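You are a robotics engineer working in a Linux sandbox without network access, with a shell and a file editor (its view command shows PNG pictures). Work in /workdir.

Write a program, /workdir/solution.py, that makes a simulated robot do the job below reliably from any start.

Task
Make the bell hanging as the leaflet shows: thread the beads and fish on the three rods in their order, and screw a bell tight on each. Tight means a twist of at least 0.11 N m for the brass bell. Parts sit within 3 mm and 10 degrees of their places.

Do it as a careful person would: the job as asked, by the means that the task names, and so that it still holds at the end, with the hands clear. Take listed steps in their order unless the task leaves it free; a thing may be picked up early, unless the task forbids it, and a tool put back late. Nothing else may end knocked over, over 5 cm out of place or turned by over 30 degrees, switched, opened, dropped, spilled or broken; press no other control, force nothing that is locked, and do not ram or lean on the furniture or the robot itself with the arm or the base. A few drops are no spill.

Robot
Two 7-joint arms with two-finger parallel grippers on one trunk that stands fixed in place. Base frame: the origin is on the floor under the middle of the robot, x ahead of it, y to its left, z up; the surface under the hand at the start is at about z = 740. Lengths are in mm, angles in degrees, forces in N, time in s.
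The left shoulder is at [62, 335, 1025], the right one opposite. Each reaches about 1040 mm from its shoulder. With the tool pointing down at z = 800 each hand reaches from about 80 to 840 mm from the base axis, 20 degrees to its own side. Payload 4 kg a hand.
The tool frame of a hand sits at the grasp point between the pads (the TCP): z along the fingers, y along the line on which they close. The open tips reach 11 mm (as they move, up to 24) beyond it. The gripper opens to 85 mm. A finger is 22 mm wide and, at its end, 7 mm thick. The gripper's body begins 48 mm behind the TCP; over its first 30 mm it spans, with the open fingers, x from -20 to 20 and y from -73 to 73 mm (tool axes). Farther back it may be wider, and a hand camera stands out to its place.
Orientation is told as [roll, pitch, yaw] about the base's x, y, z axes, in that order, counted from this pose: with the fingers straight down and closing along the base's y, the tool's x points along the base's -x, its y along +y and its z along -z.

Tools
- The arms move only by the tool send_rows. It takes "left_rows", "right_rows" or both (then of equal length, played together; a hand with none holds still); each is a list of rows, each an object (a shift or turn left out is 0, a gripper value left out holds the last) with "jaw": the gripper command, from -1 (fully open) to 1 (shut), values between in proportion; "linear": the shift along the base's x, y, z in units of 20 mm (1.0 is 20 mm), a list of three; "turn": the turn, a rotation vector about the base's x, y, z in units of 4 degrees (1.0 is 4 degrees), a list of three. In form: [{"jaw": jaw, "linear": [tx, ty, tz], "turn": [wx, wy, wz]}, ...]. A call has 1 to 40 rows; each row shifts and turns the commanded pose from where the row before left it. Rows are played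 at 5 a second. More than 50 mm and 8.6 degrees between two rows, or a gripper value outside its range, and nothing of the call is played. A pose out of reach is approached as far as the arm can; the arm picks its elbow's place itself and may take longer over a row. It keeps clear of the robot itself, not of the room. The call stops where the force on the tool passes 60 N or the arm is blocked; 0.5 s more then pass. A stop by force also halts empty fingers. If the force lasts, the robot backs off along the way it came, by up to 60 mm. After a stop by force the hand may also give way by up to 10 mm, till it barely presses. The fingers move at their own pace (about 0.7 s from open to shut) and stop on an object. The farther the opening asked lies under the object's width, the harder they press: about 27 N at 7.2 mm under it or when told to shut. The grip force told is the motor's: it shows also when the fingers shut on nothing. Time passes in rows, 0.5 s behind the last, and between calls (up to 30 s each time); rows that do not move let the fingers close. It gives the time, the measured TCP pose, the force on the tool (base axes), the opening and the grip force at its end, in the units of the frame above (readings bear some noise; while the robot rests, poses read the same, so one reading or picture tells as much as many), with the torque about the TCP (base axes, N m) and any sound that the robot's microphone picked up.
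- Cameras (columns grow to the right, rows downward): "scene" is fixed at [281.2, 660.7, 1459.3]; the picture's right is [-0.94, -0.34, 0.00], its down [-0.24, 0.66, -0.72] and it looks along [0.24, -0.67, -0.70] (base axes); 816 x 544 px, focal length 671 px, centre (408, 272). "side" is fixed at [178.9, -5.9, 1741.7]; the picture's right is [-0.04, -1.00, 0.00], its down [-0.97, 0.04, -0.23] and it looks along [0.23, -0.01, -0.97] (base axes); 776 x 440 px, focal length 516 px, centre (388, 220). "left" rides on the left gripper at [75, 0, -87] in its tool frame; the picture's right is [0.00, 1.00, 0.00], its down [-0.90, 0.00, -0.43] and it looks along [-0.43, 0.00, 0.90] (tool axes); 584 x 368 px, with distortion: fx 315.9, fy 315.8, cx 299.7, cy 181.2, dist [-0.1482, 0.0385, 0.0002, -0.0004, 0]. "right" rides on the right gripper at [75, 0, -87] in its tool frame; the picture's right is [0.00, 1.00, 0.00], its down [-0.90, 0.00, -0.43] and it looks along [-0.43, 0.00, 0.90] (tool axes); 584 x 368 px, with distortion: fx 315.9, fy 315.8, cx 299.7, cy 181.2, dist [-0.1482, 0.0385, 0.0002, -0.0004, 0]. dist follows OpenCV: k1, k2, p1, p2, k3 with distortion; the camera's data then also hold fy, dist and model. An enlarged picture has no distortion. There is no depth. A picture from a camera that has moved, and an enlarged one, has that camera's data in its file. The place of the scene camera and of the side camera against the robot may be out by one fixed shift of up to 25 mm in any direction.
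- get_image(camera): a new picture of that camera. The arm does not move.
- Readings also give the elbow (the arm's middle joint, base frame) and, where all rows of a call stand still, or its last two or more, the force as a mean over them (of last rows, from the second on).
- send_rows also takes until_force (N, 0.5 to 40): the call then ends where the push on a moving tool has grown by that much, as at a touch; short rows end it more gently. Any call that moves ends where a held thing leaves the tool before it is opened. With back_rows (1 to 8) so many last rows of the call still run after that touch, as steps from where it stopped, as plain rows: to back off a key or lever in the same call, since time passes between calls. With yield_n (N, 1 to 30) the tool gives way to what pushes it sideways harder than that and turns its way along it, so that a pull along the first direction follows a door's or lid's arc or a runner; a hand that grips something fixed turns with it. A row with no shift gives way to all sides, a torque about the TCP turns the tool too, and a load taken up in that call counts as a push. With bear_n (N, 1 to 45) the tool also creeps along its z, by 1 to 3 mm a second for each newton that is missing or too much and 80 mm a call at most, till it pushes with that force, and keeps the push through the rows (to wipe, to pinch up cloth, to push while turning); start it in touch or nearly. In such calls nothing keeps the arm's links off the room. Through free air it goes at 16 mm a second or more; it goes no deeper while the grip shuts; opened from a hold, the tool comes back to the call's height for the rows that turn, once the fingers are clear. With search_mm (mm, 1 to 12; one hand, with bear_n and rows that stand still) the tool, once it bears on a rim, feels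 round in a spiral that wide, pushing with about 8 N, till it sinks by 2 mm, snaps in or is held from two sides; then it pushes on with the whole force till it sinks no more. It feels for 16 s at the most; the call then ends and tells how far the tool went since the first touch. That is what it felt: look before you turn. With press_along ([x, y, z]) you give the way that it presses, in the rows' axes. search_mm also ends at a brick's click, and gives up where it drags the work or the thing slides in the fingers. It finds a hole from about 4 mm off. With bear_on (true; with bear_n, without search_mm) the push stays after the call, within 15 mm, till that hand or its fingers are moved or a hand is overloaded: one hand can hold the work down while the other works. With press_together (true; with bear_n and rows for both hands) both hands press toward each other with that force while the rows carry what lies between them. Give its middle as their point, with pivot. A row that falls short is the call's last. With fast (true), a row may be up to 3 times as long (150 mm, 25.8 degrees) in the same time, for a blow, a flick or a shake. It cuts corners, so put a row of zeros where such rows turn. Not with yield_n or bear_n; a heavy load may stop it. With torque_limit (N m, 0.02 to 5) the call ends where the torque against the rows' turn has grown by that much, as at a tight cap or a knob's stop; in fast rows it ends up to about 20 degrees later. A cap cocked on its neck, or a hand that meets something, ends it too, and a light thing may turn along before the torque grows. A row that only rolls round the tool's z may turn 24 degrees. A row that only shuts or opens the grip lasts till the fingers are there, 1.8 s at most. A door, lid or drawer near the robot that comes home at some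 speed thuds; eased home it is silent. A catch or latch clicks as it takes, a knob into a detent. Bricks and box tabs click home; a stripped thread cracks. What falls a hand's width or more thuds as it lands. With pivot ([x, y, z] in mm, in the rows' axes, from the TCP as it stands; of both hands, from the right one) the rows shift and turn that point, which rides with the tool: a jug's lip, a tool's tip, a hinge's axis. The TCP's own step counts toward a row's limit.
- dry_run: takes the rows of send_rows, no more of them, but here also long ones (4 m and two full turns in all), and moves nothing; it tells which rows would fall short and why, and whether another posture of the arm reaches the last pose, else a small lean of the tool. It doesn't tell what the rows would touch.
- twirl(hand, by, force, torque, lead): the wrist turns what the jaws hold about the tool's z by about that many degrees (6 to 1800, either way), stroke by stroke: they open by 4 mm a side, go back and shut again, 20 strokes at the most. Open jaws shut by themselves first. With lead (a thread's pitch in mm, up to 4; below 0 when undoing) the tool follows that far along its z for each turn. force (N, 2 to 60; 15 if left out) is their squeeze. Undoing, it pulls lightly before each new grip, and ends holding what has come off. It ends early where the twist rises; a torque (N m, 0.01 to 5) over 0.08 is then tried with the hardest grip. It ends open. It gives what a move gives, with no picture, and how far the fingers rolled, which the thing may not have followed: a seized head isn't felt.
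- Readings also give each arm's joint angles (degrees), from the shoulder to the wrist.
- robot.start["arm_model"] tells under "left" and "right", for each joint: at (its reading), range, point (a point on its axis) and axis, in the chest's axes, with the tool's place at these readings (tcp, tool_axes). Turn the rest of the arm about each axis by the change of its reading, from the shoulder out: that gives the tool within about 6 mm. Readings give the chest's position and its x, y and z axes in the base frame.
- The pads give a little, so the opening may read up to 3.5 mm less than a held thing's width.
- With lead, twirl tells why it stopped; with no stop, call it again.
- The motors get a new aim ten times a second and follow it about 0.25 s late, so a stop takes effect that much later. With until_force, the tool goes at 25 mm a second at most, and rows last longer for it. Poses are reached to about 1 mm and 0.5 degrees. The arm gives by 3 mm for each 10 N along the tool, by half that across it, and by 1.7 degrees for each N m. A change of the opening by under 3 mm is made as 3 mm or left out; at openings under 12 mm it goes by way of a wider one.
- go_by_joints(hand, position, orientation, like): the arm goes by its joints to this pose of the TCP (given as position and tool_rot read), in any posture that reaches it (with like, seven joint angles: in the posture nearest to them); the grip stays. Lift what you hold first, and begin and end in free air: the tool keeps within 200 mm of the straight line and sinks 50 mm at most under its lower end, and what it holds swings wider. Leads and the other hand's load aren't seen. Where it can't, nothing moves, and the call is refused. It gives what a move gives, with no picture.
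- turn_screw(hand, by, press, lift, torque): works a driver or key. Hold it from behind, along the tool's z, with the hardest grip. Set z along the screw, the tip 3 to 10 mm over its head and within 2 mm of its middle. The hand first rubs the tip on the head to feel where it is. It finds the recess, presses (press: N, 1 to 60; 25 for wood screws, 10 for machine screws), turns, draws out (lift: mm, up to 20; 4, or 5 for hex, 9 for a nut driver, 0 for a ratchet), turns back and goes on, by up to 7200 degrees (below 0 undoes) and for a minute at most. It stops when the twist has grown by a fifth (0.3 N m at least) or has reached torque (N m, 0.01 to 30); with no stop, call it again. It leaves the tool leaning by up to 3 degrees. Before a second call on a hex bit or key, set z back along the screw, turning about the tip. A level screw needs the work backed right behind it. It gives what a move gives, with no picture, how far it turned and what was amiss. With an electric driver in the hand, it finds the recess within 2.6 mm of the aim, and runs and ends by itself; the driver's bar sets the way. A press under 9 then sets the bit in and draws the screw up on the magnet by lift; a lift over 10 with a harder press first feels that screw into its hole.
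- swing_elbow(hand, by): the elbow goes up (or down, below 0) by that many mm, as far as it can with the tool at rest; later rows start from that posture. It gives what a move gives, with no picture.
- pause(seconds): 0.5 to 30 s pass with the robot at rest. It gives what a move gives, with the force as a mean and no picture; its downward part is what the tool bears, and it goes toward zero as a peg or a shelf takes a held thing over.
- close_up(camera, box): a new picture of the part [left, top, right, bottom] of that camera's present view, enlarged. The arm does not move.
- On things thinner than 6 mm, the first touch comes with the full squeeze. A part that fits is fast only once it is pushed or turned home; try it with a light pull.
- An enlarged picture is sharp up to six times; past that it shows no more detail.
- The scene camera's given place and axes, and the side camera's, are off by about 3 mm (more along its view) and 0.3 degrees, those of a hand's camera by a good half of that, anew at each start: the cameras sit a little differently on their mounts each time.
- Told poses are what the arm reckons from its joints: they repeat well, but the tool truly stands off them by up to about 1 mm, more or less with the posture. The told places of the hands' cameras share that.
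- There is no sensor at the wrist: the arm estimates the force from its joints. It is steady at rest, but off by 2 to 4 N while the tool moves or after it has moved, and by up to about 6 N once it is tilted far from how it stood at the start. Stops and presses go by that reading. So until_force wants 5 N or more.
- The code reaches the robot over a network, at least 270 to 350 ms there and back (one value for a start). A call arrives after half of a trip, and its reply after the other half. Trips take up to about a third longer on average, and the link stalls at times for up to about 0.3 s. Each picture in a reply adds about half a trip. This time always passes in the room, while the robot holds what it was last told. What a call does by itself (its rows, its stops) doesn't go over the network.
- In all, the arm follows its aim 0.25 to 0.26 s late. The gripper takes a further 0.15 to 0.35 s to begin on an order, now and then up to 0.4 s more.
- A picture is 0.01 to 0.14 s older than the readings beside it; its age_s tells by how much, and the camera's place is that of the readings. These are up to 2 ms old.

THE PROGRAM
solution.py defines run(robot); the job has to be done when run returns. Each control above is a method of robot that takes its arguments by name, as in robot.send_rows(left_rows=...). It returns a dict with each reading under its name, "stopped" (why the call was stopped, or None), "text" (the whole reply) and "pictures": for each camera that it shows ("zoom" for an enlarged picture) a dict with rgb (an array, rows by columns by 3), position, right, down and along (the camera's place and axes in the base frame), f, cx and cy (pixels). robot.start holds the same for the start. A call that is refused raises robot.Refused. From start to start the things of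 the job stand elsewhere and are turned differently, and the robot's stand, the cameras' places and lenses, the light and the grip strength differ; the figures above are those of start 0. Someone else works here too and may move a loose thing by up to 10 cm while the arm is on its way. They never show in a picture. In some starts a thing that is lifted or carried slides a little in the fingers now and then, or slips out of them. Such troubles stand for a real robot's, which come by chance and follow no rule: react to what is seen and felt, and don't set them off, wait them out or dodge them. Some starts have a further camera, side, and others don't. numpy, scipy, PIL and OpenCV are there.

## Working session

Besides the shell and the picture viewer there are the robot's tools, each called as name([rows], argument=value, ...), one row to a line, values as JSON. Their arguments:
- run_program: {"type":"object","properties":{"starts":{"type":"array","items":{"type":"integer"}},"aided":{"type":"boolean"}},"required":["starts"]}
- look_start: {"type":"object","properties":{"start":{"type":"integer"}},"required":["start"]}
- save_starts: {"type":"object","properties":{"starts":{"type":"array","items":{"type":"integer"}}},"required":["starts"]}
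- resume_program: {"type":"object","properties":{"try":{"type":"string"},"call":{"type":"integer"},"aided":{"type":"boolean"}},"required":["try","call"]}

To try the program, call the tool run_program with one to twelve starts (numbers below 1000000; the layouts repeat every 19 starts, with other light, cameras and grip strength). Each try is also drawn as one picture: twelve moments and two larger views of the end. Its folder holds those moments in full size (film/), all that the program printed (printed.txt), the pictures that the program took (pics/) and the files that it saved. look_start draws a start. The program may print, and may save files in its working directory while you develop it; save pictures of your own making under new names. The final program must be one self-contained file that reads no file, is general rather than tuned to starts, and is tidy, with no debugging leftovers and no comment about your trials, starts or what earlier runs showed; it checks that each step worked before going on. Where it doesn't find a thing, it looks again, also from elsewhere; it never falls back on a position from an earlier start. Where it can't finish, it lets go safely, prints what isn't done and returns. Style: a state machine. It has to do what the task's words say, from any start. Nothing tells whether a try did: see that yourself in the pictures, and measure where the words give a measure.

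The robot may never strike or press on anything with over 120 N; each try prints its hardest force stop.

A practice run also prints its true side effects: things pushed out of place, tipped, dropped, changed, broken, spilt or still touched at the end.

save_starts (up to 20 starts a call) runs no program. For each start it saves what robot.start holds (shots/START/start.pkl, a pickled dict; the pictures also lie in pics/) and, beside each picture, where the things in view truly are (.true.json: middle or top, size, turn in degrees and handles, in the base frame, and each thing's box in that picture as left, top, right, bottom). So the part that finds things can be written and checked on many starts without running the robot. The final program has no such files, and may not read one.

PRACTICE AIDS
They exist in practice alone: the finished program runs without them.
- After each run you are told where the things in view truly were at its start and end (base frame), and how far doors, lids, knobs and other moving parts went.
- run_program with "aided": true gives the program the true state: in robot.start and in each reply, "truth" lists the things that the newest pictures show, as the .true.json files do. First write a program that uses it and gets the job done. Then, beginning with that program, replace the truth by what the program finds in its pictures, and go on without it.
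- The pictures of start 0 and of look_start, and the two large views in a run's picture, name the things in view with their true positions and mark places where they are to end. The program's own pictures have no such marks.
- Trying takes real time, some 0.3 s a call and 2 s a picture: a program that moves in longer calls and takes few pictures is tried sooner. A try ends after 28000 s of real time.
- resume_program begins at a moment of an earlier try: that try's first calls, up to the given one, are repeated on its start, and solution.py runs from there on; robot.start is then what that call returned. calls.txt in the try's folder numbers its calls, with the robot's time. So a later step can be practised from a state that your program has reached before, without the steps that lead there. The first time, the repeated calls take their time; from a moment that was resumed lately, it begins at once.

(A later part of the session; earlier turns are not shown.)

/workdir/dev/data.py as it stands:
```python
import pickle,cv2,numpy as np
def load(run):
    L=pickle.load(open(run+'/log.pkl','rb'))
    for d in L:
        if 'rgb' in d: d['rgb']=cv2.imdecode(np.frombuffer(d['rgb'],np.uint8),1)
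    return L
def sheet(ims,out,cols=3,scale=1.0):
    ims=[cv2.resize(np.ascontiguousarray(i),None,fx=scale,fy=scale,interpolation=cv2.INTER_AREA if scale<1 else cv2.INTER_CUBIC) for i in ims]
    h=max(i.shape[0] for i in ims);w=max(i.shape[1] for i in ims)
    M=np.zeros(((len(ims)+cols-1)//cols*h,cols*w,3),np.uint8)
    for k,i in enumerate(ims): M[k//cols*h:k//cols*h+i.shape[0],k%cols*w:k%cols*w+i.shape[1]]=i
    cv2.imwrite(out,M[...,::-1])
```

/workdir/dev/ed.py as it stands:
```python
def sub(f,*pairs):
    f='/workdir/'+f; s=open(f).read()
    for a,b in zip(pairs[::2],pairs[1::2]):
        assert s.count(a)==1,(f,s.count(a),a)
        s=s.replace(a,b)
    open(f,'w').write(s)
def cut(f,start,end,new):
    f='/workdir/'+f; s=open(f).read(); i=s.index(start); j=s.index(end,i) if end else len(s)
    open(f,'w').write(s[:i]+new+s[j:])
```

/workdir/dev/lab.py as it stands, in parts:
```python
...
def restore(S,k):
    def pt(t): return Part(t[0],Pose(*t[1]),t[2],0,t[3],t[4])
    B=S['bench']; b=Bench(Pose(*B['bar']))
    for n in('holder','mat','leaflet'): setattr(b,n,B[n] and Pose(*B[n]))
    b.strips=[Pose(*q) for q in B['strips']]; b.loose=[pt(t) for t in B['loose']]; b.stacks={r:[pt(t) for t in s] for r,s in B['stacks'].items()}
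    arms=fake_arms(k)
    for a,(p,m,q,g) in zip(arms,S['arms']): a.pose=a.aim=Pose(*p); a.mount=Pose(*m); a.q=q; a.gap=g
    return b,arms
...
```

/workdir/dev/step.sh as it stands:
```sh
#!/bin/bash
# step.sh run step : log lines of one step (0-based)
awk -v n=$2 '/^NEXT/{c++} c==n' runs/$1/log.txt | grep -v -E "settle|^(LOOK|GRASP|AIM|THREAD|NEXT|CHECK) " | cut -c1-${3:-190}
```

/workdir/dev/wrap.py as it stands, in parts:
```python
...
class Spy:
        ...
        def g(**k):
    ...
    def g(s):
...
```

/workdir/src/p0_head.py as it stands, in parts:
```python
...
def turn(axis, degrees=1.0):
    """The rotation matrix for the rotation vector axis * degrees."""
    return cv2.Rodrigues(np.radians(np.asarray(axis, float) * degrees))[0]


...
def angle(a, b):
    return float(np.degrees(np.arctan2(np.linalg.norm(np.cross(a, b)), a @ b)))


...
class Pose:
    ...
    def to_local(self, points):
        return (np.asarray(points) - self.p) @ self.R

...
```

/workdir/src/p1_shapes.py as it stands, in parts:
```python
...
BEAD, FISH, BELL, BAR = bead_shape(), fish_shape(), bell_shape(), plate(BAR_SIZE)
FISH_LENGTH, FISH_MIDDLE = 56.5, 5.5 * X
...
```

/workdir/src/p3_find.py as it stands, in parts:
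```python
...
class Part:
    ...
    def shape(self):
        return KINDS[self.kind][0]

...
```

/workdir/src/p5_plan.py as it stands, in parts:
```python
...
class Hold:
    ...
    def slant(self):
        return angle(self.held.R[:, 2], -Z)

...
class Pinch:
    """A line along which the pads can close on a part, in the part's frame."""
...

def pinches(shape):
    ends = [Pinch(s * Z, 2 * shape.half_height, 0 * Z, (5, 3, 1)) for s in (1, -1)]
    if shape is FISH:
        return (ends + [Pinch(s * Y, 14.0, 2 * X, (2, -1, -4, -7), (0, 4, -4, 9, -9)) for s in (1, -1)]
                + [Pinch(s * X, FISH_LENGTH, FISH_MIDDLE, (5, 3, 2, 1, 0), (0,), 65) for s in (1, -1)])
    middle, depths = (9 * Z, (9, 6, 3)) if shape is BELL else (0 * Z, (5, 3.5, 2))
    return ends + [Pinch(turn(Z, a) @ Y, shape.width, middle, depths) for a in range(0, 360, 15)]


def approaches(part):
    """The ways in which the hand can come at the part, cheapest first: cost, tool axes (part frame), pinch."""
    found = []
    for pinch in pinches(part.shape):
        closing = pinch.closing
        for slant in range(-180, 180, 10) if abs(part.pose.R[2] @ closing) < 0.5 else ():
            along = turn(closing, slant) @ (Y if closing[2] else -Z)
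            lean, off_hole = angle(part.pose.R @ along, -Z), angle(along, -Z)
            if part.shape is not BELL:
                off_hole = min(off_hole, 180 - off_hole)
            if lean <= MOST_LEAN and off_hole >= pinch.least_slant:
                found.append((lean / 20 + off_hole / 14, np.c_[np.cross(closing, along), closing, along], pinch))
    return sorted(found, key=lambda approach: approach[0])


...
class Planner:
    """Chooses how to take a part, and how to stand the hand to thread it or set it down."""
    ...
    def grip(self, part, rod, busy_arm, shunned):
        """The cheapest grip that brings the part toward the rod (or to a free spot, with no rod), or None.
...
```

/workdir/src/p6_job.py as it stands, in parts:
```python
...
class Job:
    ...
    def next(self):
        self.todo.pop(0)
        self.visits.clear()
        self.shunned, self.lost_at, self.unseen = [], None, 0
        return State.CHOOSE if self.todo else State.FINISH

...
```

```bash
cd /workdir; python - <<'E'
import sys; sys.path.insert(0,'dev')
from ed import *
cut('src/p5_plan.py','def pinches(shape):','def approaches(part)','''def pinches(shape):
    if shape is FISH:
        return [pinch for s in (1, -1) for pinch in (
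            Pinch(s * Y, 14.0, 2 * X, (2, -1, -4, -7), (0, 4, -4, 9, -9)),
            Pinch(s * Z, 29.0, 0 * X, (5, 3, 1, -1.5, -3.5), (0, 5, -5, 11, -11, 16, -16)),
            Pinch(s * X, FISH_LENGTH, FISH_MIDDLE, (5, 3, 1, -1.5, -3.5), (0,), 65))]
    middle, depths = (9 * Z, (9, 6, 3)) if shape is BELL else (0 * Z, (5, 3.5, 2))
    return ([Pinch(s * Z, 2 * shape.half_height, 0 * Z, (5, 3, 1)) for s in (1, -1)]
            + [Pinch(turn(Z, a) @ Y, shape.width, middle, depths) for a in range(0, 360, 15)])


''')
E
cat > /tmp/t21.py <<'E'
exec(open('/workdir/dev/lab.py').read())
F=pickle.load(open('/tmp/fails1.pkl','rb'))+pickle.load(open('/tmp/fails2.pkl','rb'))
S=pickle.load(open('runs/019_start63/snaps.pkl','rb')); s=[s for s in S if s['state']=='search'][0]
F+=[('runs/019_start63',t[0],t[1]) for t in s['bench']['loose'] if 'fish' in t[0]]
for r,kind,pose in F:
    k=int(r.split('start')[1]); S=pickle.load(open(r+'/snaps.pkl','rb')); s=next(s for s in S if s['state']=='choose'); b,arms=restore(s,k)
    part=Part(kind,Pose(*pose)); b.loose=[part]; t0=time.time(); g=Planner(b,arms).grip(part,'middle',arms[0],[])
    print(k,kind,b.mat.to_local(part.pose.p),g and (round(g.cost,1),g.hold.width,g.hold.held.p,round(angle(g.tool.R[:,2],-Z)),round(g.hold.slant())),round(time.time()-t0,1))
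E
python /tmp/t21.py; (python /tmp/t20.py 3 120 "blue fish" > /tmp/o1 &  python /tmp/t20.py 4 120 "green fish" > /tmp/o2; wait); cat /tmp/o1 /tmp/o2
```

```text
65 blue fish [100.78 -52.27   7.  ] (np.float64(29.8), 29.0, array([-16.  ,   0.  ,  19.05]), 0, 90) 1.6
68 blue fish [-184.41 -238.04   -1.  ] (np.float64(21.5), 56.5, array([-0.  ,  5.5 , 23.41]), 20, 70) 1.2
71 blue fish [   0.48 -243.73    7.  ] (np.float64(19.5), 56.5, array([ 0.  , -5.5 , 23.41]), 20, 70) 0.6
77 blue fish [ 234.19 -200.24   -1.  ] None 1.4
78 blue fish [186.63 -24.03  -1.  ] (np.float64(28.2), 29.0, array([ 0.  ,  0.  , 27.55]), 0, 90) 1.8
61 blue fish [-22.18 -94.93   7.  ] None 1.5
77 red bead [251.05 267.77   2.47] None 2.4
63 blue fish [186.23 237.3   -0.41] (np.float64(28.6), 29.0, array([ 0.  ,  0.  , 27.55]), 2, 90) 1.7
('fish', 'lie') 61 [-21.2  -90.84   7.  ] 748.0 -33 leaf 222
('fish', 'lie') 54 [231.96 237.82  -1.  ] 740.0 152 leaf -30
('fish', 'stand') 66 [-26.42  53.83  14.5 ] 748.0 112 leaf 245
('fish', 'lie') 65 [ 95.99 -29.42   7.  ] 748.0 -75 leaf 136
('fish', 'stand') 77 [204.13 259.36   6.5 ] 740.0 107 leaf 24
('fish', 'stand') 68 [81.8  84.91 14.5 ] 748.0 -48 leaf 148
('fish', 'lie') 77 [248.64 279.9   -1.  ] 740.0 110 leaf -19
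[(('fish', 'lie', False), 4), (('fish', 'lie', True), 82), (('fish', 'stand', False), 3), (('fish', 'stand', True), 31)] 0.9895528872807821 2.635418176651001
('fish', 'stand') 77 [ 28.64 193.12  24.5 ] 758.0 -45 leaf 188
('fish', 'lie') 71 [ 73.9  110.74   7.  ] 748.0 63 leaf 141
('fish', 'lie') 54 [ 98.45 -39.01   7.  ] 748.0 -57 leaf 125
[(('fish', 'lie', False), 2), (('fish', 'lie', True), 83), (('fish', 'stand', False), 1), (('fish', 'stand', True), 34)] 1.1462147156397502 3.8827502727508545
```

```bash
cd /workdir; dev/step.sh 019_start71 5 200 | grep -v -E "^(CHOOSE|SET_DOWN|SEARCH)|!! search|fit v" | head -52
```

```text
    green fish [416.9 322.6 746.7] tilt 89 yaw 12 sh 0.71  -> left right cost 17.4 lean 21 yaw -78 slant 70 w 56+11 cpu 0.5
    green fish [416.4 322.1 746.2] tilt 89 yaw 11 sh 0.75 | true d=[ 0.4  0.1 -0.8] yaw 11.0 tilt 90 -> left right cost 17.8 lean 21 yaw -79 slant 70 w 56+11 cpu 2.8
    !! aim -> SET_DOWN
    hold v71 gap 57.4 held [ 0.3 -5.8 19.9] d [ 0.3 -0.3 -0. ] dturn [-0.1  0.3 -0.5] slant 70 sh 0.83 | true d=[ 0.9  0.1 -0.2] yaw 11.0 tilt 90
    stop send_rows #302 stopped in row 11 (left hand): the held thing left the tool; the commanded pose is now the measured one [406.8 244.2 832. ]   [-0.1  0.8 -1.3] {} 
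    EXC Dropped 
    loose 9 
    green fish [425.1 263.  754.5] tilt 89 yaw -24 sh 0.73  -> left right cost 26.6 lean 5 yaw 66 slant 90 w 56+11 cpu 1.5
    green fish [424.5 263.3 755.1] tilt 89 yaw -24 sh 0.73 | true d=[0.5 0.3 0.1] yaw -23.0 tilt 90 -> left right cost 25.8 lean 4 yaw 66 slant 90 w 56+11 cpu 4.0
    !! aim -> SET_DOWN
    hold v78 gap 57.4 held [ 0.1  6.  19.4] d [0.1 0.5 1.5] dturn [-1.2 -1.7  0.2] slant 92 sh 0.79 | true d=[ 1.6 -0.1 -0.4] yaw -24.0 tilt 90
    green fish [386.9 -50.1 755.5] tilt 90 yaw -30 sh 0.00  -> left right cost 16.7 lean 20 yaw 60 slant 70 w 56+11 cpu 0.3
    green fish [388.1 -50.4 754.9] tilt 90 yaw -30 sh 0.72 | true d=[ 1.1 -0.4 -0.1] yaw -30.0 tilt 90 -> left right cost 17.0 lean 20 yaw 60 slant 70 w 56+11 cpu 2.2
    !! aim -> SET_DOWN
    hold v83 gap 57.7 held [-0.5  5.7 21.2] d [-0.5  0.2  1.3] dturn [ 0.4 -0.7 -0.6] slant 71 sh 0.82 | true d=[ 0.7 -0.5 -0.6] yaw -30.0 tilt 90
    green fish [380.7 -88.3 764.2] tilt 16 yaw -0 sh 0.00  -> left right cost 1.6 lean 16 yaw -180 slant 0 w 14+11 cpu 0.3
    green fish [382.  -84.9 762.7] tilt 0 yaw -3 sh 0.79 | true d=[1.  0.1 0.7] yaw -4.0 tilt 180 -> left right cost 0.5 lean 0 yaw 177 slant 0 w 14+11 cpu 2.0
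    stop send_rows #373 stopped in row 12 (left hand): the held thing left the tool; the commanded pose is now the measured one [463.  -86.2 898.8]   [-1.   0.3 -1.4] {} 
    EXC Dropped 
    loose 9 
    yellow bead [ 384.9 -169.6  756.1] tilt 1 yaw 0 sh 0.68  -> right None cost 9.2 lean 1 yaw -45 slant 0 w 21+11 cpu 2.4
    yellow bead [ 385.2 -168.8  756.4] tilt 1 yaw 2 sh 0.78 | true d=[1.2 1.2 0.4] yaw 90.0 tilt 0 -> right None cost 9.0 lean 1 yaw -43 slant 0 w 21+11 cpu 3.5
    !! grasp -> SET_DOWN
    hold v94 gap 21.1 held [ 0.9  0.3 18.8] d [ 0.9  0.3 -0.8] dturn [ 0.4  1.1 -0. ] slant 1 sh 0.83 | true d=[ 0.6  0.4 -1.2] yaw 90.0 tilt 1
    bell [ 440.1 -163.6  768.1] tilt 0 yaw 1 sh 0.68  -> right None cost 9.1 lean 0 yaw -29 slant 0 w 33+11 cpu 1.5
    bell [ 439.2 -163.9  768.5] tilt 1 yaw -1 sh 0.73 | true d=[0.2 1.1 0.5] yaw 179.0 tilt 0 -> right None cost 9.1 lean 1 yaw -31 slant 0 w 33+11 cpu 2.7
    !! grasp -> SET_DOWN
    hold v99 gap 33.2 held [ 0.3  0.2 24.4] d [0.3 0.2 0.7] dturn [0.  1.3 0. ] slant 1 sh 0.68 | true d=[0.2 1.  0.9] yaw 179.0 tilt 0
    green fish [ 423.4 -107.7  754.1] tilt 88 yaw -88 sh 0.74  -> right right cost 25.9 lean 8 yaw 2 slant 80 w 56+11 cpu 0.9
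    green fish [ 423.5 -106.9  754.2] tilt 92 yaw -89 sh 0.69 | true d=[ 0.5  1.1 -0.8] yaw -88.0 tilt 90 -> right right cost 25.4 lean 2 yaw 1 slant 90 w 56+11 cpu 2.7
    !! aim -> SET_DOWN
    hold v104 gap 57.4 held [-1.   6.  18.3] d [-1.   0.5  1.4] dturn [ 0.2 -0.8  0.2] slant 91 sh 0.81 | true d=[ 1.1  0.7 -0.6] yaw -88.0 tilt 90
    green fish [ 375.9 -116.   755.5] tilt 90 yaw -90 sh 0.00  -> right right cost 17.9 lean 20 yaw -0 slant 70 w 56+11 cpu 0.8
    green fish [ 375.2 -115.5  754.7] tilt 90 yaw -89 sh 0.74 | true d=[ 0.2  1.5 -0.3] yaw -89.0 tilt 90 -> right right cost 18.3 lean 20 yaw 1 slant 70 w 56+11 cpu 2.2
    !! aim -> SET_DOWN
    hold v109 gap 57.4 held [ 0.2  6.  21.7] d [0.2 0.5 1.8] dturn [-0.5  0.1  0.1] slant 70 sh 0.83 | true d=[ 1.2  1.  -0.3] yaw -89.0 tilt 90
    green fish [ 371.  -112.1  764.1] tilt 15 yaw -150 sh 0.00  -> right right cost 1.6 lean 15 yaw -150 slant 0 w 14+11 cpu 0.2
    green fish [ 371.1 -114.7  762.4] tilt 0 yaw -151 sh 0.78 | true d=[1.1 1.3 0.4] yaw -151.0 tilt 180 -> right right cost 0.4 lean 0 yaw -151 slant 0 w 14+11 cpu 2.3
    hold v115 gap 13.9 held [ 1.1  0.1 23.7] d [-0.9  0.1  0.9] dturn [ 0.2  0.2 -0. ] slant 0 sh 0.84 | true d=[ 0.8 -1.  -1.4] yaw -90.0 tilt 180
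    rod right [ 501.5 -130.   848.3] d [0.2 1.3 0.3]
    descent ok depth 4.3 lat(tool) [-0.5  0.3] F [-0.2 -2.9  8.3]
    descent STOP depth 4.6 lat(tool) [-0.4  0.3] F [-0.2 -0.9  0.1]
    hook right 1 22 left False [-0.4 -0.9 -0. ] [-0.6  0.3 -0.1]
    TRUTH hook [('gre', 0, 0), ('ora', -1, 0), ('gre', 21, 0), ('han', 0, 0)]
INSPECT #513 t=871 
    !! inspect -> STRAIGHTEN
    askew [('right', 1, 21.164624740766186)]
STRAIGHTEN #520 t=877 
    TRUTH straightened [('gre', 0, 0), ('ora', -1, 0), ('gre', 0, 0), ('han', 0, 0)]
INSPECT #525 t=891 
```

```bash
cd /workdir && ls && wc -l src/* && cat dev/build.sh && cat dev/wrap.py
```

```text
dev
pics
runs
shots
solution.py
src
start0
view
  111 src/p0_head.py
  150 src/p1_shapes.py
  236 src/p2_vision.py
  251 src/p3_find.py
  240 src/p3b_bench.py
  254 src/p4_arm.py
  244 src/p5_plan.py
  495 src/p6_job.py
 1981 total
#!/bin/bash
# build.sh [dev]: concatenates src into solution.py
cd /workdir
python - "$1" <<'P'
import sys,glob
files=sorted(glob.glob('src/p*.py'))
s="\n\n\n".join(open(f).read().strip("\n") for f in files)+"\n"
if sys.argv[1]=='dev': s+=open('dev/wrap.py').read()
open('solution.py','w').write(s)
compile(s,'solution.py','exec')
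print(files,len(s.splitlines()),'lines')
P


# ======== dev wrapper
import pickle, time, traceback
np.set_printoptions(precision=1, suppress=True, linewidth=250)
LOGF = None
RECORD = []
CTX = {"state": "", "job": None, "truth": None, "t": 0, "indent": ""}
def log(*a):
    print(*a, file=LOGF, flush=True)
class Spy:
    def __init__(s, robot): s.r = robot; s.start = robot.start; s.Refused = robot.Refused; s.n = 0
    def __getattr__(s, name):
        f = getattr(s.r, name)
        def g(**k):
            s.n += 1
            try: r = f(**k)
            except s.Refused as e:
                log("    REFUSED", name, str(e)[:200]); raise
            CTX["t"] = r.get("t", CTX["t"]); CTX["n"] = s.n
            if "truth" in r and name in ("close_up", "get_image"): CTX["truth"] = r["truth"]
            if name == "dry_run":
                if "fall short" in r["text"]: log("    dry:", r["text"][:200].replace("\n", " "))
            elif r.get("stopped") and not (CTX["state"] == "thread" and "as was asked" in r["stopped"]) or "heard" in r["text"] or name == "twirl":
                side = "left" if "left_rows" in k or k.get("hand") == "left" else "right"
                log("    stop", name, f"#{s.n}", str(r.get("stopped"))[:110], np.array(r[side + "_position"]), np.array(r[side + "_tool_rot"]) if name == "twirl" else "", r[side + "_joint angles"][6] if name == "twirl" else "", np.array(r[side + "_ft_force"]),
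                    {a: r[a] for a in r if a in ("fingers rolled", "strokes", "sound", "heard")}, r["text"][r["text"].find("heard") - 10:][:80] if "heard" in r["text"] else "")
            return r
        return g
_vi = View.__init__
def _vinit(s, picture, tool, gap, mount):
    _vi(s, picture, tool, gap, mount)
    j = CTX["job"]
    d = {k: picture[k] for k in ("f", "cx", "cy", "position", "right", "down", "along")}
    d.update(rgb=cv2.imencode(".jpg", picture["rgb"], [cv2.IMWRITE_JPEG_QUALITY, 97, cv2.IMWRITE_JPEG_SAMPLING_FACTOR, cv2.IMWRITE_JPEG_SAMPLING_FACTOR_444])[1].tobytes(),
             tool_p=tool.p, tool_R=tool.R, gap=gap, mount=(mount.p, mount.R), tag=CTX["state"], truth=CTX["truth"], n=CTX.get("n"), fits=[], side=j.arm.side, step=14 - len(j.todo),
             held=(j.hold.held.p, j.hold.held.R, j.hold.width) if j.hold else None, kind=j.grip.part.kind if j.grip else None,
             bar=(j.bench.bar.p, j.bench.bar.R) if j.bench else None)
    s.rec = d; s.idx = len(RECORD); RECORD.append(d)
View.__init__ = _vinit
def nearest_truth(kind, p):
    T = [t for t in CTX["truth"] or [] if t["name"].split()[-1] == kind.split()[-1]]
    if not T: return ""
    t = min(T, key=lambda t: np.linalg.norm(np.array(t["centre"]) - p))
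    return f"| true d={p - np.array(t['centre'])} yaw {t['yaw']} tilt {t['tilt']}"
def mid(part): return part.pose.to_base([5.75, 0, 0]) if part.shape is FISH else part.pose.p
def tell(part): return f"{part.kind} {mid(part)} tilt {part.tilt():.0f} yaw {heading(part.pose.R[:, 0]):.0f} sh {part.share:.2f}"
_pf = Part.fitted
def _fitted(s, views, doubt, **o):
    r = _pf(s, views, doubt, **o)
    CTX["view"] = views[0]
    if CTX["state"] in ("grasp", "check", "straighten", "inspect") and len(views) == 1 and not views[0].rec["fits"]:
        views[0].rec["fits"].append((r.kind, r.pose.p, r.pose.R))
        log(f"    fit v{views[0].idx}", tell(r), "moved", r.pose.p - s.pose.p, nearest_truth(r.kind, mid(r)))
    return r
Part.fitted = _fitted
_mh = Job.measure_hold
def _measure_hold(s):
    old = s.hold.held
    r = _mh(s); view = CTX["view"]
    new = s.hold.held; part = Part(s.grip.part.kind, view.tool @ new)
    part.share = match([part.shape], part.pose, [view], 0.6).share()
    view.rec["fits"].append((part.kind, part.pose.p, part.pose.R))
    log(f"    hold v{view.idx} gap {s.arm.gap} held", new.p, "d", new.p - old.p, "dturn", turn_of(new.R @ old.R.T), f"slant {s.hold.slant():.0f} sh {part.share:.2f}", nearest_truth(part.kind, mid(part)))
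    return r
Job.measure_hold = _measure_hold
_sr = Bench.sight_tip
def _sight_tip(s, rod, view):
    old = s.rod_tip(rod); r = _sr(s, rod, view)
    view.rec["tip"] = r
    log("    rod", rod, r, "d", None if r is None else r - old)
    return r
Bench.sight_tip = _sight_tip
_sp = Bench.sight_part
def _sight_part(s, rod, place, view):
    r = _sp(s, rod, place, view)
    if not r: log("    NOT SEEN", rod, place, f"v{view.idx}")
    return r
Bench.sight_part = _sight_part
def P2(p): return None if p is None else (p.p.copy(), p.R.copy())
def snap(j):
    b = j.bench; pt = lambda q: (q.kind, P2(q.pose), q.share, q.views, q.failures)
    return dict(state=CTX["state"], n=CTX.get("n", 0), todo=list(j.todo), tight=set(j.tight), arm=j.arm.side, view=len(RECORD),
                arms=[(P2(a.pose), P2(a.mount), a.q, a.gap) for a in j.arms], hold=j.hold and (j.grip.part.kind, P2(j.hold.held), j.hold.width, j.hold.opening),
                bench=b and dict(bar=P2(b.bar), holder=P2(b.holder), mat=P2(b.mat), leaflet=P2(b.leaflet), strips=[P2(q) for q in b.strips],
                                 loose=[pt(q) for q in b.loose], stacks={r: [pt(q) for q in st] for r, st in b.stacks.items()}))
SNAPS = []
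_settle, _line = Arm.settle, Arm.line
def _settle2(s, pose):
    n = CTX["n"]; r = _settle(s, pose); CTX["target"] = pose
    log("    settle calls", CTX["n"] - n, "err(tool)", (s.pose.p - pose.p) @ pose.R, "aim", (s.aim.p - pose.p) @ pose.R, "turn", turn_of(pose.R.T @ s.pose.R)); return r
def _line2(s, pose, step=25.0, **o):
    r = _line(s, pose, step, **o)
    if o and CTX["state"] == "thread":
        t = CTX["target"]; d = s.pose.p - t.p
        log("    descent", "STOP" if r else "ok", f"depth {-d[2] - 4:.1f} lat(tool)", (d * [1, 1, 0]) @ t.R[:, :2], "F", s.reading("ft_force"))
    return r
Arm.settle, Arm.line = _settle2, _line2
_cal = calibrate
def calibrate(bar, mount, views):
    r = _cal(bar, mount, views); log("    cal", len(views), r[0].p, f"{heading(r[0].R[:, 0]):.1f}", r[1].p, turn_of(r[1].R @ mount.R.T), f"{r[2]:.2f}"); return r
def wrap_state(name):
    f = getattr(Job, name)
    def g(s):
        CTX["state"] = name; t0 = time.process_time(); SNAPS.append(snap(s))
        log(f"{name.upper()} #{CTX.get('n', 0)} t={CTX['t']:.0f}", s.todo[0] if s.todo and name in ("choose", "search") else "")
        try: r = f(s)
        except Exception as e:
            log("    EXC", type(e).__name__, e); ODD.append(f"{14 - len(s.todo)}:{name}!{type(e).__name__}"); raise
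        if name in ("choose", "look") and s.grip and r.name in ("LOOK", "GRASP"):
            G = s.grip
            log("   ", tell(G.part), nearest_truth(G.part.kind, mid(G.part)) if name == "look" else "", f"-> {G.arm.side} {G.rod} cost {G.cost:.1f} lean {angle(G.tool.R[:, 2], -Z):.0f} yaw {G.tool.lean_and_yaw()[1]:.0f} slant {G.hold.slant():.0f} w {G.hold.width:.0f}+{G.hold.opening - G.hold.width:.0f} cpu {time.process_time() - t0:.1f}")
        if name in ("survey", "search"): log("    loose", len(s.bench.loose), [(p.kind[:3] + p.kind[-4:], *p.pose.p.round().astype(int).tolist(), round(float(p.share), 2)) for p in s.bench.loose] if len(s.bench.loose) + len(s.bench.threaded()) != 14 else "")
        if r is not None and r.name not in EXPECT.get(name, (r.name,)): log("    !!", name, "->", r.name); ODD.append(f"{14 - len(s.todo)}:{name}>{r.name.lower()}")
        return r
    setattr(Job, name, g)
ODD = []
EXPECT = dict(find_bar=["CALIBRATE"], calibrate=["SURVEY"], survey=["CHOOSE"], choose=["LOOK"], look=["GRASP"], grasp=["AIM"], aim=["THREAD"], thread=["CHECK"], check=["NEXT", "TIGHTEN"], tighten=["INSPECT"], recover=[], search=[], inspect=["NEXT"])
for _s in State:
    if _s.name != "DONE": wrap_state(_s.name.lower())
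def run(robot):
    global LOGF
    LOGF = open("log.txt", "w")
    spy = Spy(robot); job = CTX["job"] = Job(spy)
    try: job.run()
    except Exception:
        log(traceback.format_exc()); print(traceback.format_exc()[-600:])
    finally:
        log("END", CTX["t"]); print(f"t={CTX['t']:.0f}", " ".join(ODD)[:400])
        pickle.dump(RECORD, open("log.pkl", "wb")); pickle.dump(SNAPS, open("snaps.pkl", "wb"))
        if job.bench: print("skews", [round(k[2]) for k in job.bench.skews()])
```

```bash
cd /workdir && cat src/p6_job.py
```

```text
# ---------------------------------------------------------------- the job

STEPS = [("red bead", "left"), ("yellow bead", "middle"), ("red bead", "right"),
         ("green fish", "left"), ("orange fish", "middle"), ("green fish", "right"),
         ("yellow bead", "left"), ("white bead", "middle"), ("yellow bead", "right"),
         ("blue fish", "middle"), ("red bead", "middle"),
         ("bell", "left"), ("bell", "right"), ("bell", "middle")]
OVERVIEWS = [(380, 40, 5), (450, 150, 15), (330, -60, -5), (450, 0, 25)]       # x, y, pitch
SURVEYS = [[(-150, -100), (60, -100), (60, -300), (-150, -300), (-150, 100), (60, 100), (60, 300), (-150, 300)],
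           [(-260, 0), (-50, 0), (150, 0), (150, 220), (100, 440), (-100, 440), (-50, 220), (-260, 220),
            (-260, -220), (-50, -220), (-100, -440), (100, -440), (150, -220)]]  # from the bar's middle
LOOKS = [(0, -8), (0, 5), (30, -8), (180, -8), (0, 20), (30, 5), (-30, 15), (0, 35)]    # yaw, pitch
NUDGES = [(0, 0), (0, 0), (-1.3, 0), (1.3, 0), (0, 1.2), (0, -1.2), (-2.4, 0), (2.4, 0)]   # tool x, y
TIGHT = 0.22                # N m
BELL_TRAVEL = 360 * BELL_SEAT / THREAD_PITCH        # degrees, from caught to tight
FREE_SKEW, CLAMPED_SKEW = 5.0, 7.0      # a fish that is turned more on its rod is set straight
MOST_VISITS = 20            # of one state within one step


class State(Enum):
    READY = auto()
    FIND_BAR = auto()
    CALIBRATE = auto()
    SURVEY = auto()
    CHOOSE = auto()
    SEARCH = auto()
    LOOK = auto()
    GRASP = auto()
    SET_DOWN = auto()
    AIM = auto()
    THREAD = auto()
    CHECK = auto()
    TIGHTEN = auto()
    INSPECT = auto()
    LOOSEN = auto()
    STRAIGHTEN = auto()
    NEXT = auto()
    RECOVER = auto()
    FINISH = auto()
    DONE = auto()


# Where the job goes on, with an empty hand, after a move of that state has failed; else at CHOOSE.
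TAKE_UP = {State.READY: State.READY, State.FIND_BAR: State.FIND_BAR, State.CALIBRATE: State.READY,
           State.SURVEY: State.SURVEY, State.THREAD: State.CHECK, State.CHECK: State.CHECK,
           **dict.fromkeys((State.TIGHTEN, State.INSPECT, State.LOOSEN, State.STRAIGHTEN), State.INSPECT)}


class Job:
    """The state machine: each state is the method of its name, and returns the state that follows."""

    def __init__(self, robot):
        self.robot = robot
        self.arms = [Arm(robot, side) for side in ("left", "right")]
        self.todo, self.visits, self.failed = list(STEPS), Counter(), None
        self.screwed, self.tight = Counter(), set()
        self.bench, self.planner = None, None
        self.grip, self.hold, self.shunned = None, None, []
        self.tip, self.release, self.lost_at, self.unseen = None, None, None, 0

    @property
    def kind(self):
        return self.todo[0][0]

    @property
    def rod(self):
        return self.todo[0][1]

    def run(self):
        state = State.READY
        while state is not State.DONE:
            self.visits[state] += 1
            if self.visits[state] > MOST_VISITS:
                state = State.FINISH
            try:
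                state = getattr(self, state.name.lower())()
            except (Dropped, Blocked, self.robot.Refused) as trouble:
                if state is State.FINISH:
                    break
                self.failed = self.failed if state is State.RECOVER else state
                state = self.after_drop() if isinstance(trouble, Dropped) and self.hold else State.RECOVER
        self.report()

    def report(self):
        for kind, rod in self.todo:
            print(f"Not done: the {kind} on the {rod} rod.")
        for rod in self.slack() if self.bench else ():
            print(f"Not done: the bell on the {rod} rod is not tight.")
        for rod, _, skew in self.bench.skews() if self.bench else ():
            if abs(skew) > 10:
                print(f"Not done: a fish on the {rod} rod stands {abs(skew):.0f} degrees askew.")

    # ------------------------------------------------------------ helpers

    def terrain(self):
        return Terrain(self.bench) if self.bench else None

    def use(self, arm):
        """Makes this the working arm, with the other one out of its way."""
        if arm is not self.arm:
            self.arm.park(self.terrain())
            self.arm = arm
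        return arm

    def visit(self, arm, poses):
        """Takes the arm to the first of the poses that it reaches; tells whether there was one."""
        terrain = self.terrain()
        for pose in poses:
            pose = terrain.raised_clear(pose, arm.points())
            if np.isfinite(arm.joints.strain(pose)):
                try:
                    self.use(arm).fly(pose, terrain)
                    return True
                except OutOfReach:
                    continue
        return False

    def views_over(self, places, turned=0.0):
        """Pictures from above of the places on the table, as far as an arm gets there."""
        views = []
        for place in places:
            point = np.r_[place[:2], MAT_Z]
            for arm in sorted(self.arms, key=lambda arm: -arm.sign * point[1] - 120 * (arm is self.arm)):
                if self.visit(arm, (arm.pose_to_see(point, 350, tool_turn((yaw + more) * arm.sign, pitch), (0, -11))
                                    for more in (turned, 0) for yaw, pitch in LOOKS)):
                    views.append(arm.picture(point, 150))
                    break
        return views

    def let_go(self):
        """Opens the hand and lifts it clear."""
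        arm, opening = self.arm, self.hold.opening
        self.hold, arm.load = None, np.zeros((0, 3))
        arm.set_gap(opening)
        arm.line(arm.joints.within_reach(arm.aim.shifted(15 * Z)), 8)

    def measure_hold(self):
        """Looks how the part sits in the hand; tells whether it showed."""
        def fitted(pose, doubt):
            return Part(self.grip.part.kind, view.tool @ pose).fitted([view], doubt, axes=view.tool.R)

        arm, shape, held = self.arm, self.hold.shape, self.hold.held
        view = arm.picture(arm.pose.to_base(held.p), max(shape.radius + 8, 32))
        part = fitted(held, (1.5, 0.8, 1.5, 1, 8, 1))
        if part.share < 0.6 or shape is FISH:
            slid = (Pose(held.p + [x, 0, z], turn(Y, tilt) @ held.R)
                    for x, z, tilt in product((-4, 0, 4), (0, 4, 8), (-24, -10, 0, 10, 24)))
            part = max(part, *(fitted(pose, (3, 0.8, 3, 2, 12, 2)) for pose in slid), key=lambda part: part.merit)
        if arm.gap < self.hold.width - 6:
            raise Dropped
        if part.share > 0.3:
            self.hold = replace(self.hold, held=view.tool.inverse() @ part.pose)
            arm.load = self.hold.held.to_base(shape.points)
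        return part.share > 0.3

    def entered(self):
        """Whether the rod is in the held part's hole, also if the part has slid in the fingers."""
        def depth():
            return self.tip[2] + self.hold.shape.half_height - self.arm.pose.to_base(self.hold.held.p)[2]

        least = 2.5 if self.hold.shape is BELL else 4.5
        return depth() > least or self.measure_hold() and depth() > least + 1

    def put_on_rod(self):
        """Counts the part as threaded, until it is checked."""
        shape = KINDS[self.kind][0]
        seat = self.bench.seat(self.rod, shape).shifted(BELL_SEAT * Z * (shape is BELL))
        self.bench.stacks[self.rod].append(Part(self.kind, seat))

    def after_drop(self):
        self.hold, self.arm.load = None, np.zeros((0, 3))
        self.lost_at, self.arm.aim = self.arm.pose.p, self.arm.pose
        if self.failed is State.THREAD:
            self.put_on_rod()
            return State.CHECK
        return State.SEARCH

    def slack(self):
        """The rods with a bell that is not tight."""
        return [rod for rod, stack in self.bench.stacks.items()
                if stack and stack[-1].shape is BELL and rod not in self.tight]

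    def askew(self):
        """The fish that are to be set straight, the one that is turned most first."""
        return sorted(((rod, place, skew) for rod, place, skew in self.bench.skews()
                       if abs(skew) > (CLAMPED_SKEW if rod in self.tight else FREE_SKEW)),
                      key=lambda fish: -abs(fish[2]))

    def twirl_bell(self, rod, degrees, calls):
        """Turns the bell on this rod, by that much in each call; tells whether the torque stopped it."""
        arm, tool = self.planner.twirling(self.bench.stacks[rod][-1], self.arm)
        self.use(arm).set_gap(BELL.width + 12)
        arm.fly(tool.backed(30), self.terrain())
        arm.settle(tool.backed(20))
        if arm.line(arm.aim.backed(-20), 3, until_force=8):
            raise Blocked("the hand met something over the bell")
        for _ in range(calls):
            if np.linalg.norm((arm.pose.p - tool.p) * [1, 1, 0.5]) > 2.5:
                arm.line(Pose(tool.p - Z, turn(swing(arm.aim.R[:, 2], tool.R[:, 2])) @ arm.aim.R))
            stopped = arm.twirl(degrees, TIGHT if degrees > 0 else 3 * TIGHT)
            self.screwed[rod] += arm.reply["fingers rolled"]
            if stopped:
                break
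        firm, holder = "torque asked for" in (stopped or ""), self.bench.holder
        crept = holder.to_local(arm.pose.p)[1] - RODS[rod][0]
        if firm and abs(crept) > 1.5:       # the bar slides along its holder as the bell is turned
            arm.set_gap(0)
            arm.line(arm.aim.shifted(-crept * holder.R[:, 1]), 2, until_force=10)
            self.bench.move_bar(holder.at_height(BAR_Z))
        arm.set_gap(BELL.width + 12)
        arm.line(arm.joints.within_reach(arm.aim.shifted(35 * Z)), 8)
        return firm

    # ------------------------------------------------------------ states: getting to know the table

    def ready(self):
        for arm in self.arms:
            arm.go_home()
            arm.park(None)
        return State.FIND_BAR

    def find_bar(self):
        """Looks for the bar over the whole table: at first, and when it is no longer at its place."""
        x, y, pitch = OVERVIEWS[(self.visits[State.FIND_BAR] - 1) % len(OVERVIEWS)]
        self.arm.fly(Pose(np.array([x, y * self.arm.sign, 1110.0]), tool_turn(0, pitch)), self.terrain())
        bar = find_bar(self.arm.picture())
        if bar is None:
            return State.FIND_BAR
        if self.bench and self.bench.leaflet:
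            self.bench.move_bar(bar)
            return State.AIM if self.hold else State.CHOOSE
        self.bench = Bench(bar)
        self.planner = Planner(self.bench, self.arms)
        return State.CALIBRATE

    def calibrate(self):
        for arm in self.arms:
            point, views = self.bench.bar.p + 20 * Z, []
            for yaw, distance in ((10, 360), (100, 290), (190, 360), (280, 290), (10, 250)):
                if self.visit(arm, (arm.pose_to_see(point, distance, tool_turn(yaw * arm.sign, pitch), (0, -8))
                                    for pitch in (0, -15, 15, -30, 30))):
                    views.append(arm.picture(point, 105))
            if len(views) < 2:
                return State.FIND_BAR
            bar, mount, share = calibrate(self.bench.bar, arm.mount, views)
            if share < 0.45:
                return State.FIND_BAR
            self.bench.bar, arm.mount = levelled(bar, BAR_Z), mount
        return State.SURVEY

    def survey(self):
        middle = self.bench.bar.p
        views = self.views_over([middle[:2] + offset for offset in SURVEYS[0]], 60 * (self.visits[State.SURVEY] - 1))
        if self.visit(self.arm, [Pose(np.array([middle[0] - back, middle[1], 1050.0]), tool_turn(0, 28))
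                                 for back in np.roll((130, 30, 80), -self.visits[State.SURVEY])]):
            views.append(self.arm.picture())
        if not self.bench.find_fixtures(views):
            return State.SURVEY
        self.bench.update(views[:-1])
        return State.CHOOSE

    def search(self):
        """Looks for a part that has gone: round where it was lost, then over the whole table."""
        self.arm.set_gap(85)
        if self.lost_at is not None:
            rounds, self.lost_at = [[self.lost_at - 55 * Y, self.lost_at + 55 * Y]], None
        else:
            rounds = [[self.bench.bar.p[:2] + offset] for offset in SURVEYS[self.visits[State.SEARCH] % 2]]
        for places in rounds:
            self.bench.update(self.views_over(places, 70 * (self.visits[State.SEARCH] // 2 % 4)))
            if sum(part.kind == self.kind for part in self.bench.loose) >= sum(k == self.kind for k, _ in self.todo):
                break
        return State.CHOOSE

    # ------------------------------------------------------------ states: taking a part

    def choose(self):
        """Picks the part to take next: one for the rod, or else a neighbour that is in its way."""
        parts = sorted((part for part in self.bench.loose if part.kind == self.kind),
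                       key=lambda part: (part.failures, np.linalg.norm(part.pose.p - self.bench.rod_tip(self.rod))))
        if not parts:
            return State.SEARCH
        grips = []
        for part in parts:
            grips += filter(None, [self.planner.grip(part, self.rod, self.arm, self.shunned)])
            if grips and grips[-1].cost < 4:
                break
        if not grips and self.visits[State.SEARCH]:
            neighbours = [other for other in self.bench.loose if other not in parts
                          and any(np.linalg.norm(other.pose.p - part.pose.p) < 80 for part in parts)]
            grips += filter(None, (self.planner.grip(part, None, self.arm, self.shunned) for part in neighbours))
        if not grips:
            self.shunned, self.lost_at = [], parts[self.visits[State.SEARCH] % len(parts)].pose.p
            return State.SEARCH
        self.grip = min(grips, key=lambda grip: grip.cost + 6 * grip.part.failures)
        return State.LOOK

    def look(self):
        """Measures the part and its surroundings from two places, and plans the grip anew."""
        arm, part, tool = self.use(self.grip.arm), self.grip.part, self.grip.tool
        point, yaw, views = part.pose.p, tool.lean_and_yaw()[1], []
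        arm.set_gap(85)
        turns = [tool_turn(yaw), tool.R, *(tool_turn(other * arm.sign, pitch) for other, pitch in LOOKS)]
        if self.visit(arm, (arm.pose_to_see(point, 260, R, (14, -16)) for R in turns)):
            views += [arm.picture(point, 115), arm.picture(point, 42)]
        if self.visit(arm, (tool.backed(back) for back in (76, 55))):
            views.append(arm.picture(point, 42))
        self.bench.update(views)
        part = next((other for other in self.bench.loose if other.kind == part.kind and other.overlaps(part)), None)
        if part is None:
            self.lost_at = point
            return State.CHOOSE if any(other.kind == self.kind for other in self.bench.loose) else State.SEARCH
        self.grip = self.planner.grip(part, self.grip.rod, arm, self.shunned)
        return State.GRASP if self.grip else State.CHOOSE

    def grasp(self):
        arm, part, hold = self.use(self.grip.arm), self.grip.part, self.grip.hold
        self.shunned.append((arm, self.grip.tool))
        arm.set_gap(hold.opening)
        arm.fly(self.grip.tool.backed(35), self.terrain())
        seen = part.fitted([arm.picture(part.pose.p, 42)], (2, 2, 0.5, 2, 2, 3))
        if seen.share < 0.35 or np.linalg.norm(seen.pose.p - part.pose.p) > 3:
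            self.shunned.pop()
            return State.LOOK
        tool = self.grip.tool.shifted(0.7 * (seen.pose.p - part.pose.p) * [1, 1, 0])
        arm.line(tool.backed(30))
        arm.line(tool, 4, until_force=10)
        if np.linalg.norm(arm.pose.p - tool.p) < 3.5:
            arm.set_gap(0)
        if not -4.5 < arm.gap - hold.width < 3:
            part.failures += 1
            arm.set_gap(hold.opening)
            arm.line(tool.backed(35), 10)
            return State.LOOK
        self.shunned.pop()
        self.bench.loose.remove(part)
        self.hold, arm.load = hold, hold.held.to_base(hold.shape.points)
        arm.line(arm.aim.shifted(12 * Z), 6)
        return State.AIM if self.grip.rod else State.SET_DOWN

    def set_down(self):
        """Stands the part on a free spot of the mat, to take it in another way or with the other arm."""
        arm, kind, terrain = self.arm, self.grip.part.kind, self.terrain()
        self.measure_hold()
        pose = self.planner.setting_down(arm, kind, self.hold, self.grip.rod, terrain)
        if pose is None:
            self.hold = self.grip.hold
            pose = self.grip.tool.shifted(Z) @ self.hold.held
        tool = self.hold.tool_for(pose)
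        arm.fly(tool.shifted(15 * Z), terrain)
        arm.line(tool, 2, until_force=7)
        self.bench.loose.append(Part(kind, pose, failures=self.grip.part.failures))
        self.let_go()
        return State.CHOOSE

    # ------------------------------------------------------------ states: putting it on its rod

    def aim(self):
        """Holds the part beside the rod's tip and measures both from that one place."""
        arm, terrain = self.arm, self.terrain()
        pose = self.planner.threading(arm, self.hold, self.rod, terrain)[0] if self.hold.threadable() else None
        tip = self.bench.rod_tip(self.rod)
        if pose is None or not self.visit(arm, [self.hold.hover(pose, tip)]):
            return State.SET_DOWN
        view = arm.picture((arm.pose.to_base(self.hold.held.p) + tip) / 2, 48)
        if not self.measure_hold():
            return State.SET_DOWN
        view.hide(arm.pose.to_base(arm.load), 1.5)
        self.tip = self.bench.sight_tip(self.rod, view)
        if self.tip is None:
            return State.AIM if self.visits[State.AIM] % 2 else State.FIND_BAR
        self.release = self.planner.threading(arm, self.hold, self.rod, self.terrain())[0]
        return State.THREAD if self.release and self.hold.threadable() else State.SET_DOWN

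    def thread(self):
        arm, hold = self.arm, self.hold
        touching = hold.tool_for(Pose(self.tip + hold.shape.half_height * Z, self.release.R))
        nudge = NUDGES[(self.visits[State.THREAD] - 1) % len(NUDGES)]
        touching = touching.shifted(touching.R[:, :2] @ nudge * [1, 1, 0])
        way = self.bench.rod_tip(self.rod)[2] + hold.shape.half_height - self.release.p[2]
        arm.line(arm.joints.within_reach(touching.at_height(arm.aim.p[2])), 15)
        arm.settle(touching.shifted(4 * Z))
        end = arm.aim.at_height(touching.p[2] - way - 1.0 * (hold.shape is BELL))
        stopped = arm.line(end.at_height(max(end.p[2], touching.p[2] - 8)), 1.5, until_force=8)
        if stopped and not self.entered():
            arm.line(arm.aim.at_height(touching.p[2] + 8), 4)
            return State.AIM
        if not stopped and hold.shape is not BELL:
            arm.line(end, 4, until_force=10)
        self.put_on_rod()
        self.let_go()
        return State.CHECK

    def check(self):
        """Looks whether the part sits at its place on the rod; if it does not show, also from other sides."""
        arm, bench, stack = self.arm, self.bench, self.bench.stacks[self.rod]
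        seat, yaw = stack[-1].pose.p, arm.pose.lean_and_yaw()[1]
        arm.line(arm.joints.within_reach(arm.aim.at_height(max(arm.aim.p[2], bench.rod_tip(self.rod)[2] + 30))))
        for turned in (0, 70, -70):
            turns = [turn(Z, turned) @ arm.aim.R, tool_turn(yaw + turned),
                     *(tool_turn((other + turned) * arm.sign, pitch) for other, pitch in LOOKS)]
            self.visit(arm, (arm.pose_to_see(seat, 190, R, (0, -3)) for R in turns))
            view, bar = arm.picture(seat, 48), bench.bar
            bench.move_bar(levelled(bench.sight_bar(view, [self.rod]), BAR_Z))
            if bench.sight_part(self.rod, len(stack) - 1, view):
                if stack[-1].shape is BELL:
                    return State.TIGHTEN
                return State.INSPECT if stack[-1].shape is FISH and self.askew() else State.NEXT
            bench.move_bar(bar)
        stack.pop()
        self.lost_at = seat
        return State.SEARCH

    def tighten(self):
        """Screws a slack bell down until the wrist feels the torque; an early stop is tried again."""
        rod = self.slack()[0]
        stack = self.bench.stacks[rod]
        if self.twirl_bell(rod, 500, 5) and (self.screwed[rod] > 0.8 * BELL_TRAVEL or self.visits[State.TIGHTEN] > 2):
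            stack[-1].pose = self.bench.seat(rod, BELL, len(stack) - 1)
            self.tight.add(rod)
        return State.INSPECT

    def inspect(self):
        """Looks over the hanging from the front, for parts that are gone and fish that stand askew."""
        bench, middle = self.bench, self.bench.bar.p + 55 * Z
        yaw = (0, 20, -20)[self.unseen % 3]
        if not any(self.visit(arm, (arm.pose_to_see(middle, 290, tool_turn(yaw * arm.sign, pitch), (0, -10))
                                    for pitch in (30, 20, 10)))
                   for arm in sorted(self.arms, key=lambda arm: arm is not self.arm)):
            raise OutOfReach("no arm gets in front of the hanging")
        self.arm.set_gap(85)
        bench.move_bar(levelled(bench.sight_bar(self.arm.picture(middle, 95), RODS), BAR_Z))
        missing = [(rod, place) for rod, stack in bench.stacks.items() for place, part in enumerate(stack)
                   if part.shape is not BEAD and not bench.sight_part(rod, place, self.arm.picture(part.pose.p, 48))]
        self.unseen = self.unseen + 1 if missing else 0
        if 0 < self.unseen < 3:
            return State.INSPECT
        if self.kind == "bell" and (self.rod, len(bench.stacks[self.rod]) - 1) in missing and self.rod in self.slack():
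            return State.CHECK
        if self.askew() and not missing and self.visits[State.STRAIGHTEN] + self.visits[State.LOOSEN] < 9:
            return State.LOOSEN if self.askew()[0][0] in self.tight else State.STRAIGHTEN
        return State.TIGHTEN if self.slack() else State.NEXT

    def loosen(self):
        """Eases the bell that clamps a fish askew."""
        rod = self.askew()[0][0]
        self.tight.remove(rod)
        self.twirl_bell(rod, -100, 1)
        return State.INSPECT

    def straighten(self):
        """Pushes a fish on its rod in line with the bar, with both finger tips as a straightedge."""
        rod, place, skew = self.askew()[0]
        stack = self.bench.stacks[rod]
        pose = stack[place].pose @ Pose(0 * Z, turn(Z, np.clip(-skew, -40, 40)))
        arm, before, touching = self.planner.straightening(rod, pose, self.arm)
        self.use(arm).set_gap(STRAIGHTEDGE)
        arm.fly(before, self.terrain())
        touching = touching.shifted(min(0.3 + 0.4 * self.visits[State.STRAIGHTEN], 2) * unit(touching.p - before.p))
        if not arm.line(touching, 2, until_force=6):
            arm.settle(touching)
        stack[place].pose = pose
        arm.line(before, 8)
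        return State.INSPECT

    def next(self):
        self.todo.pop(0)
        self.visits.clear()
        self.shunned, self.lost_at, self.unseen = [], None, 0
        return State.CHOOSE if self.todo else State.FINISH

    # ------------------------------------------------------------ states: mishaps and the end

    def recover(self):
        """Backs off after a move that failed, and takes the step up again."""
        arm = self.arm
        arm.aim = arm.pose
        if not self.hold:
            arm.set_gap(arm.gap + 12)
        arm.line(arm.joints.within_reach(arm.aim.shifted(40 * Z)), 10)
        if self.hold:
            return State.AIM if self.grip.rod else State.SET_DOWN
        return TAKE_UP.get(self.failed, State.CHOOSE)

    def finish(self):
        if self.hold:
            self.grip.rod = None
            self.set_down()
        self.arm.park(self.terrain())
        return State.DONE


def run(robot):
    Job(robot).run()
```

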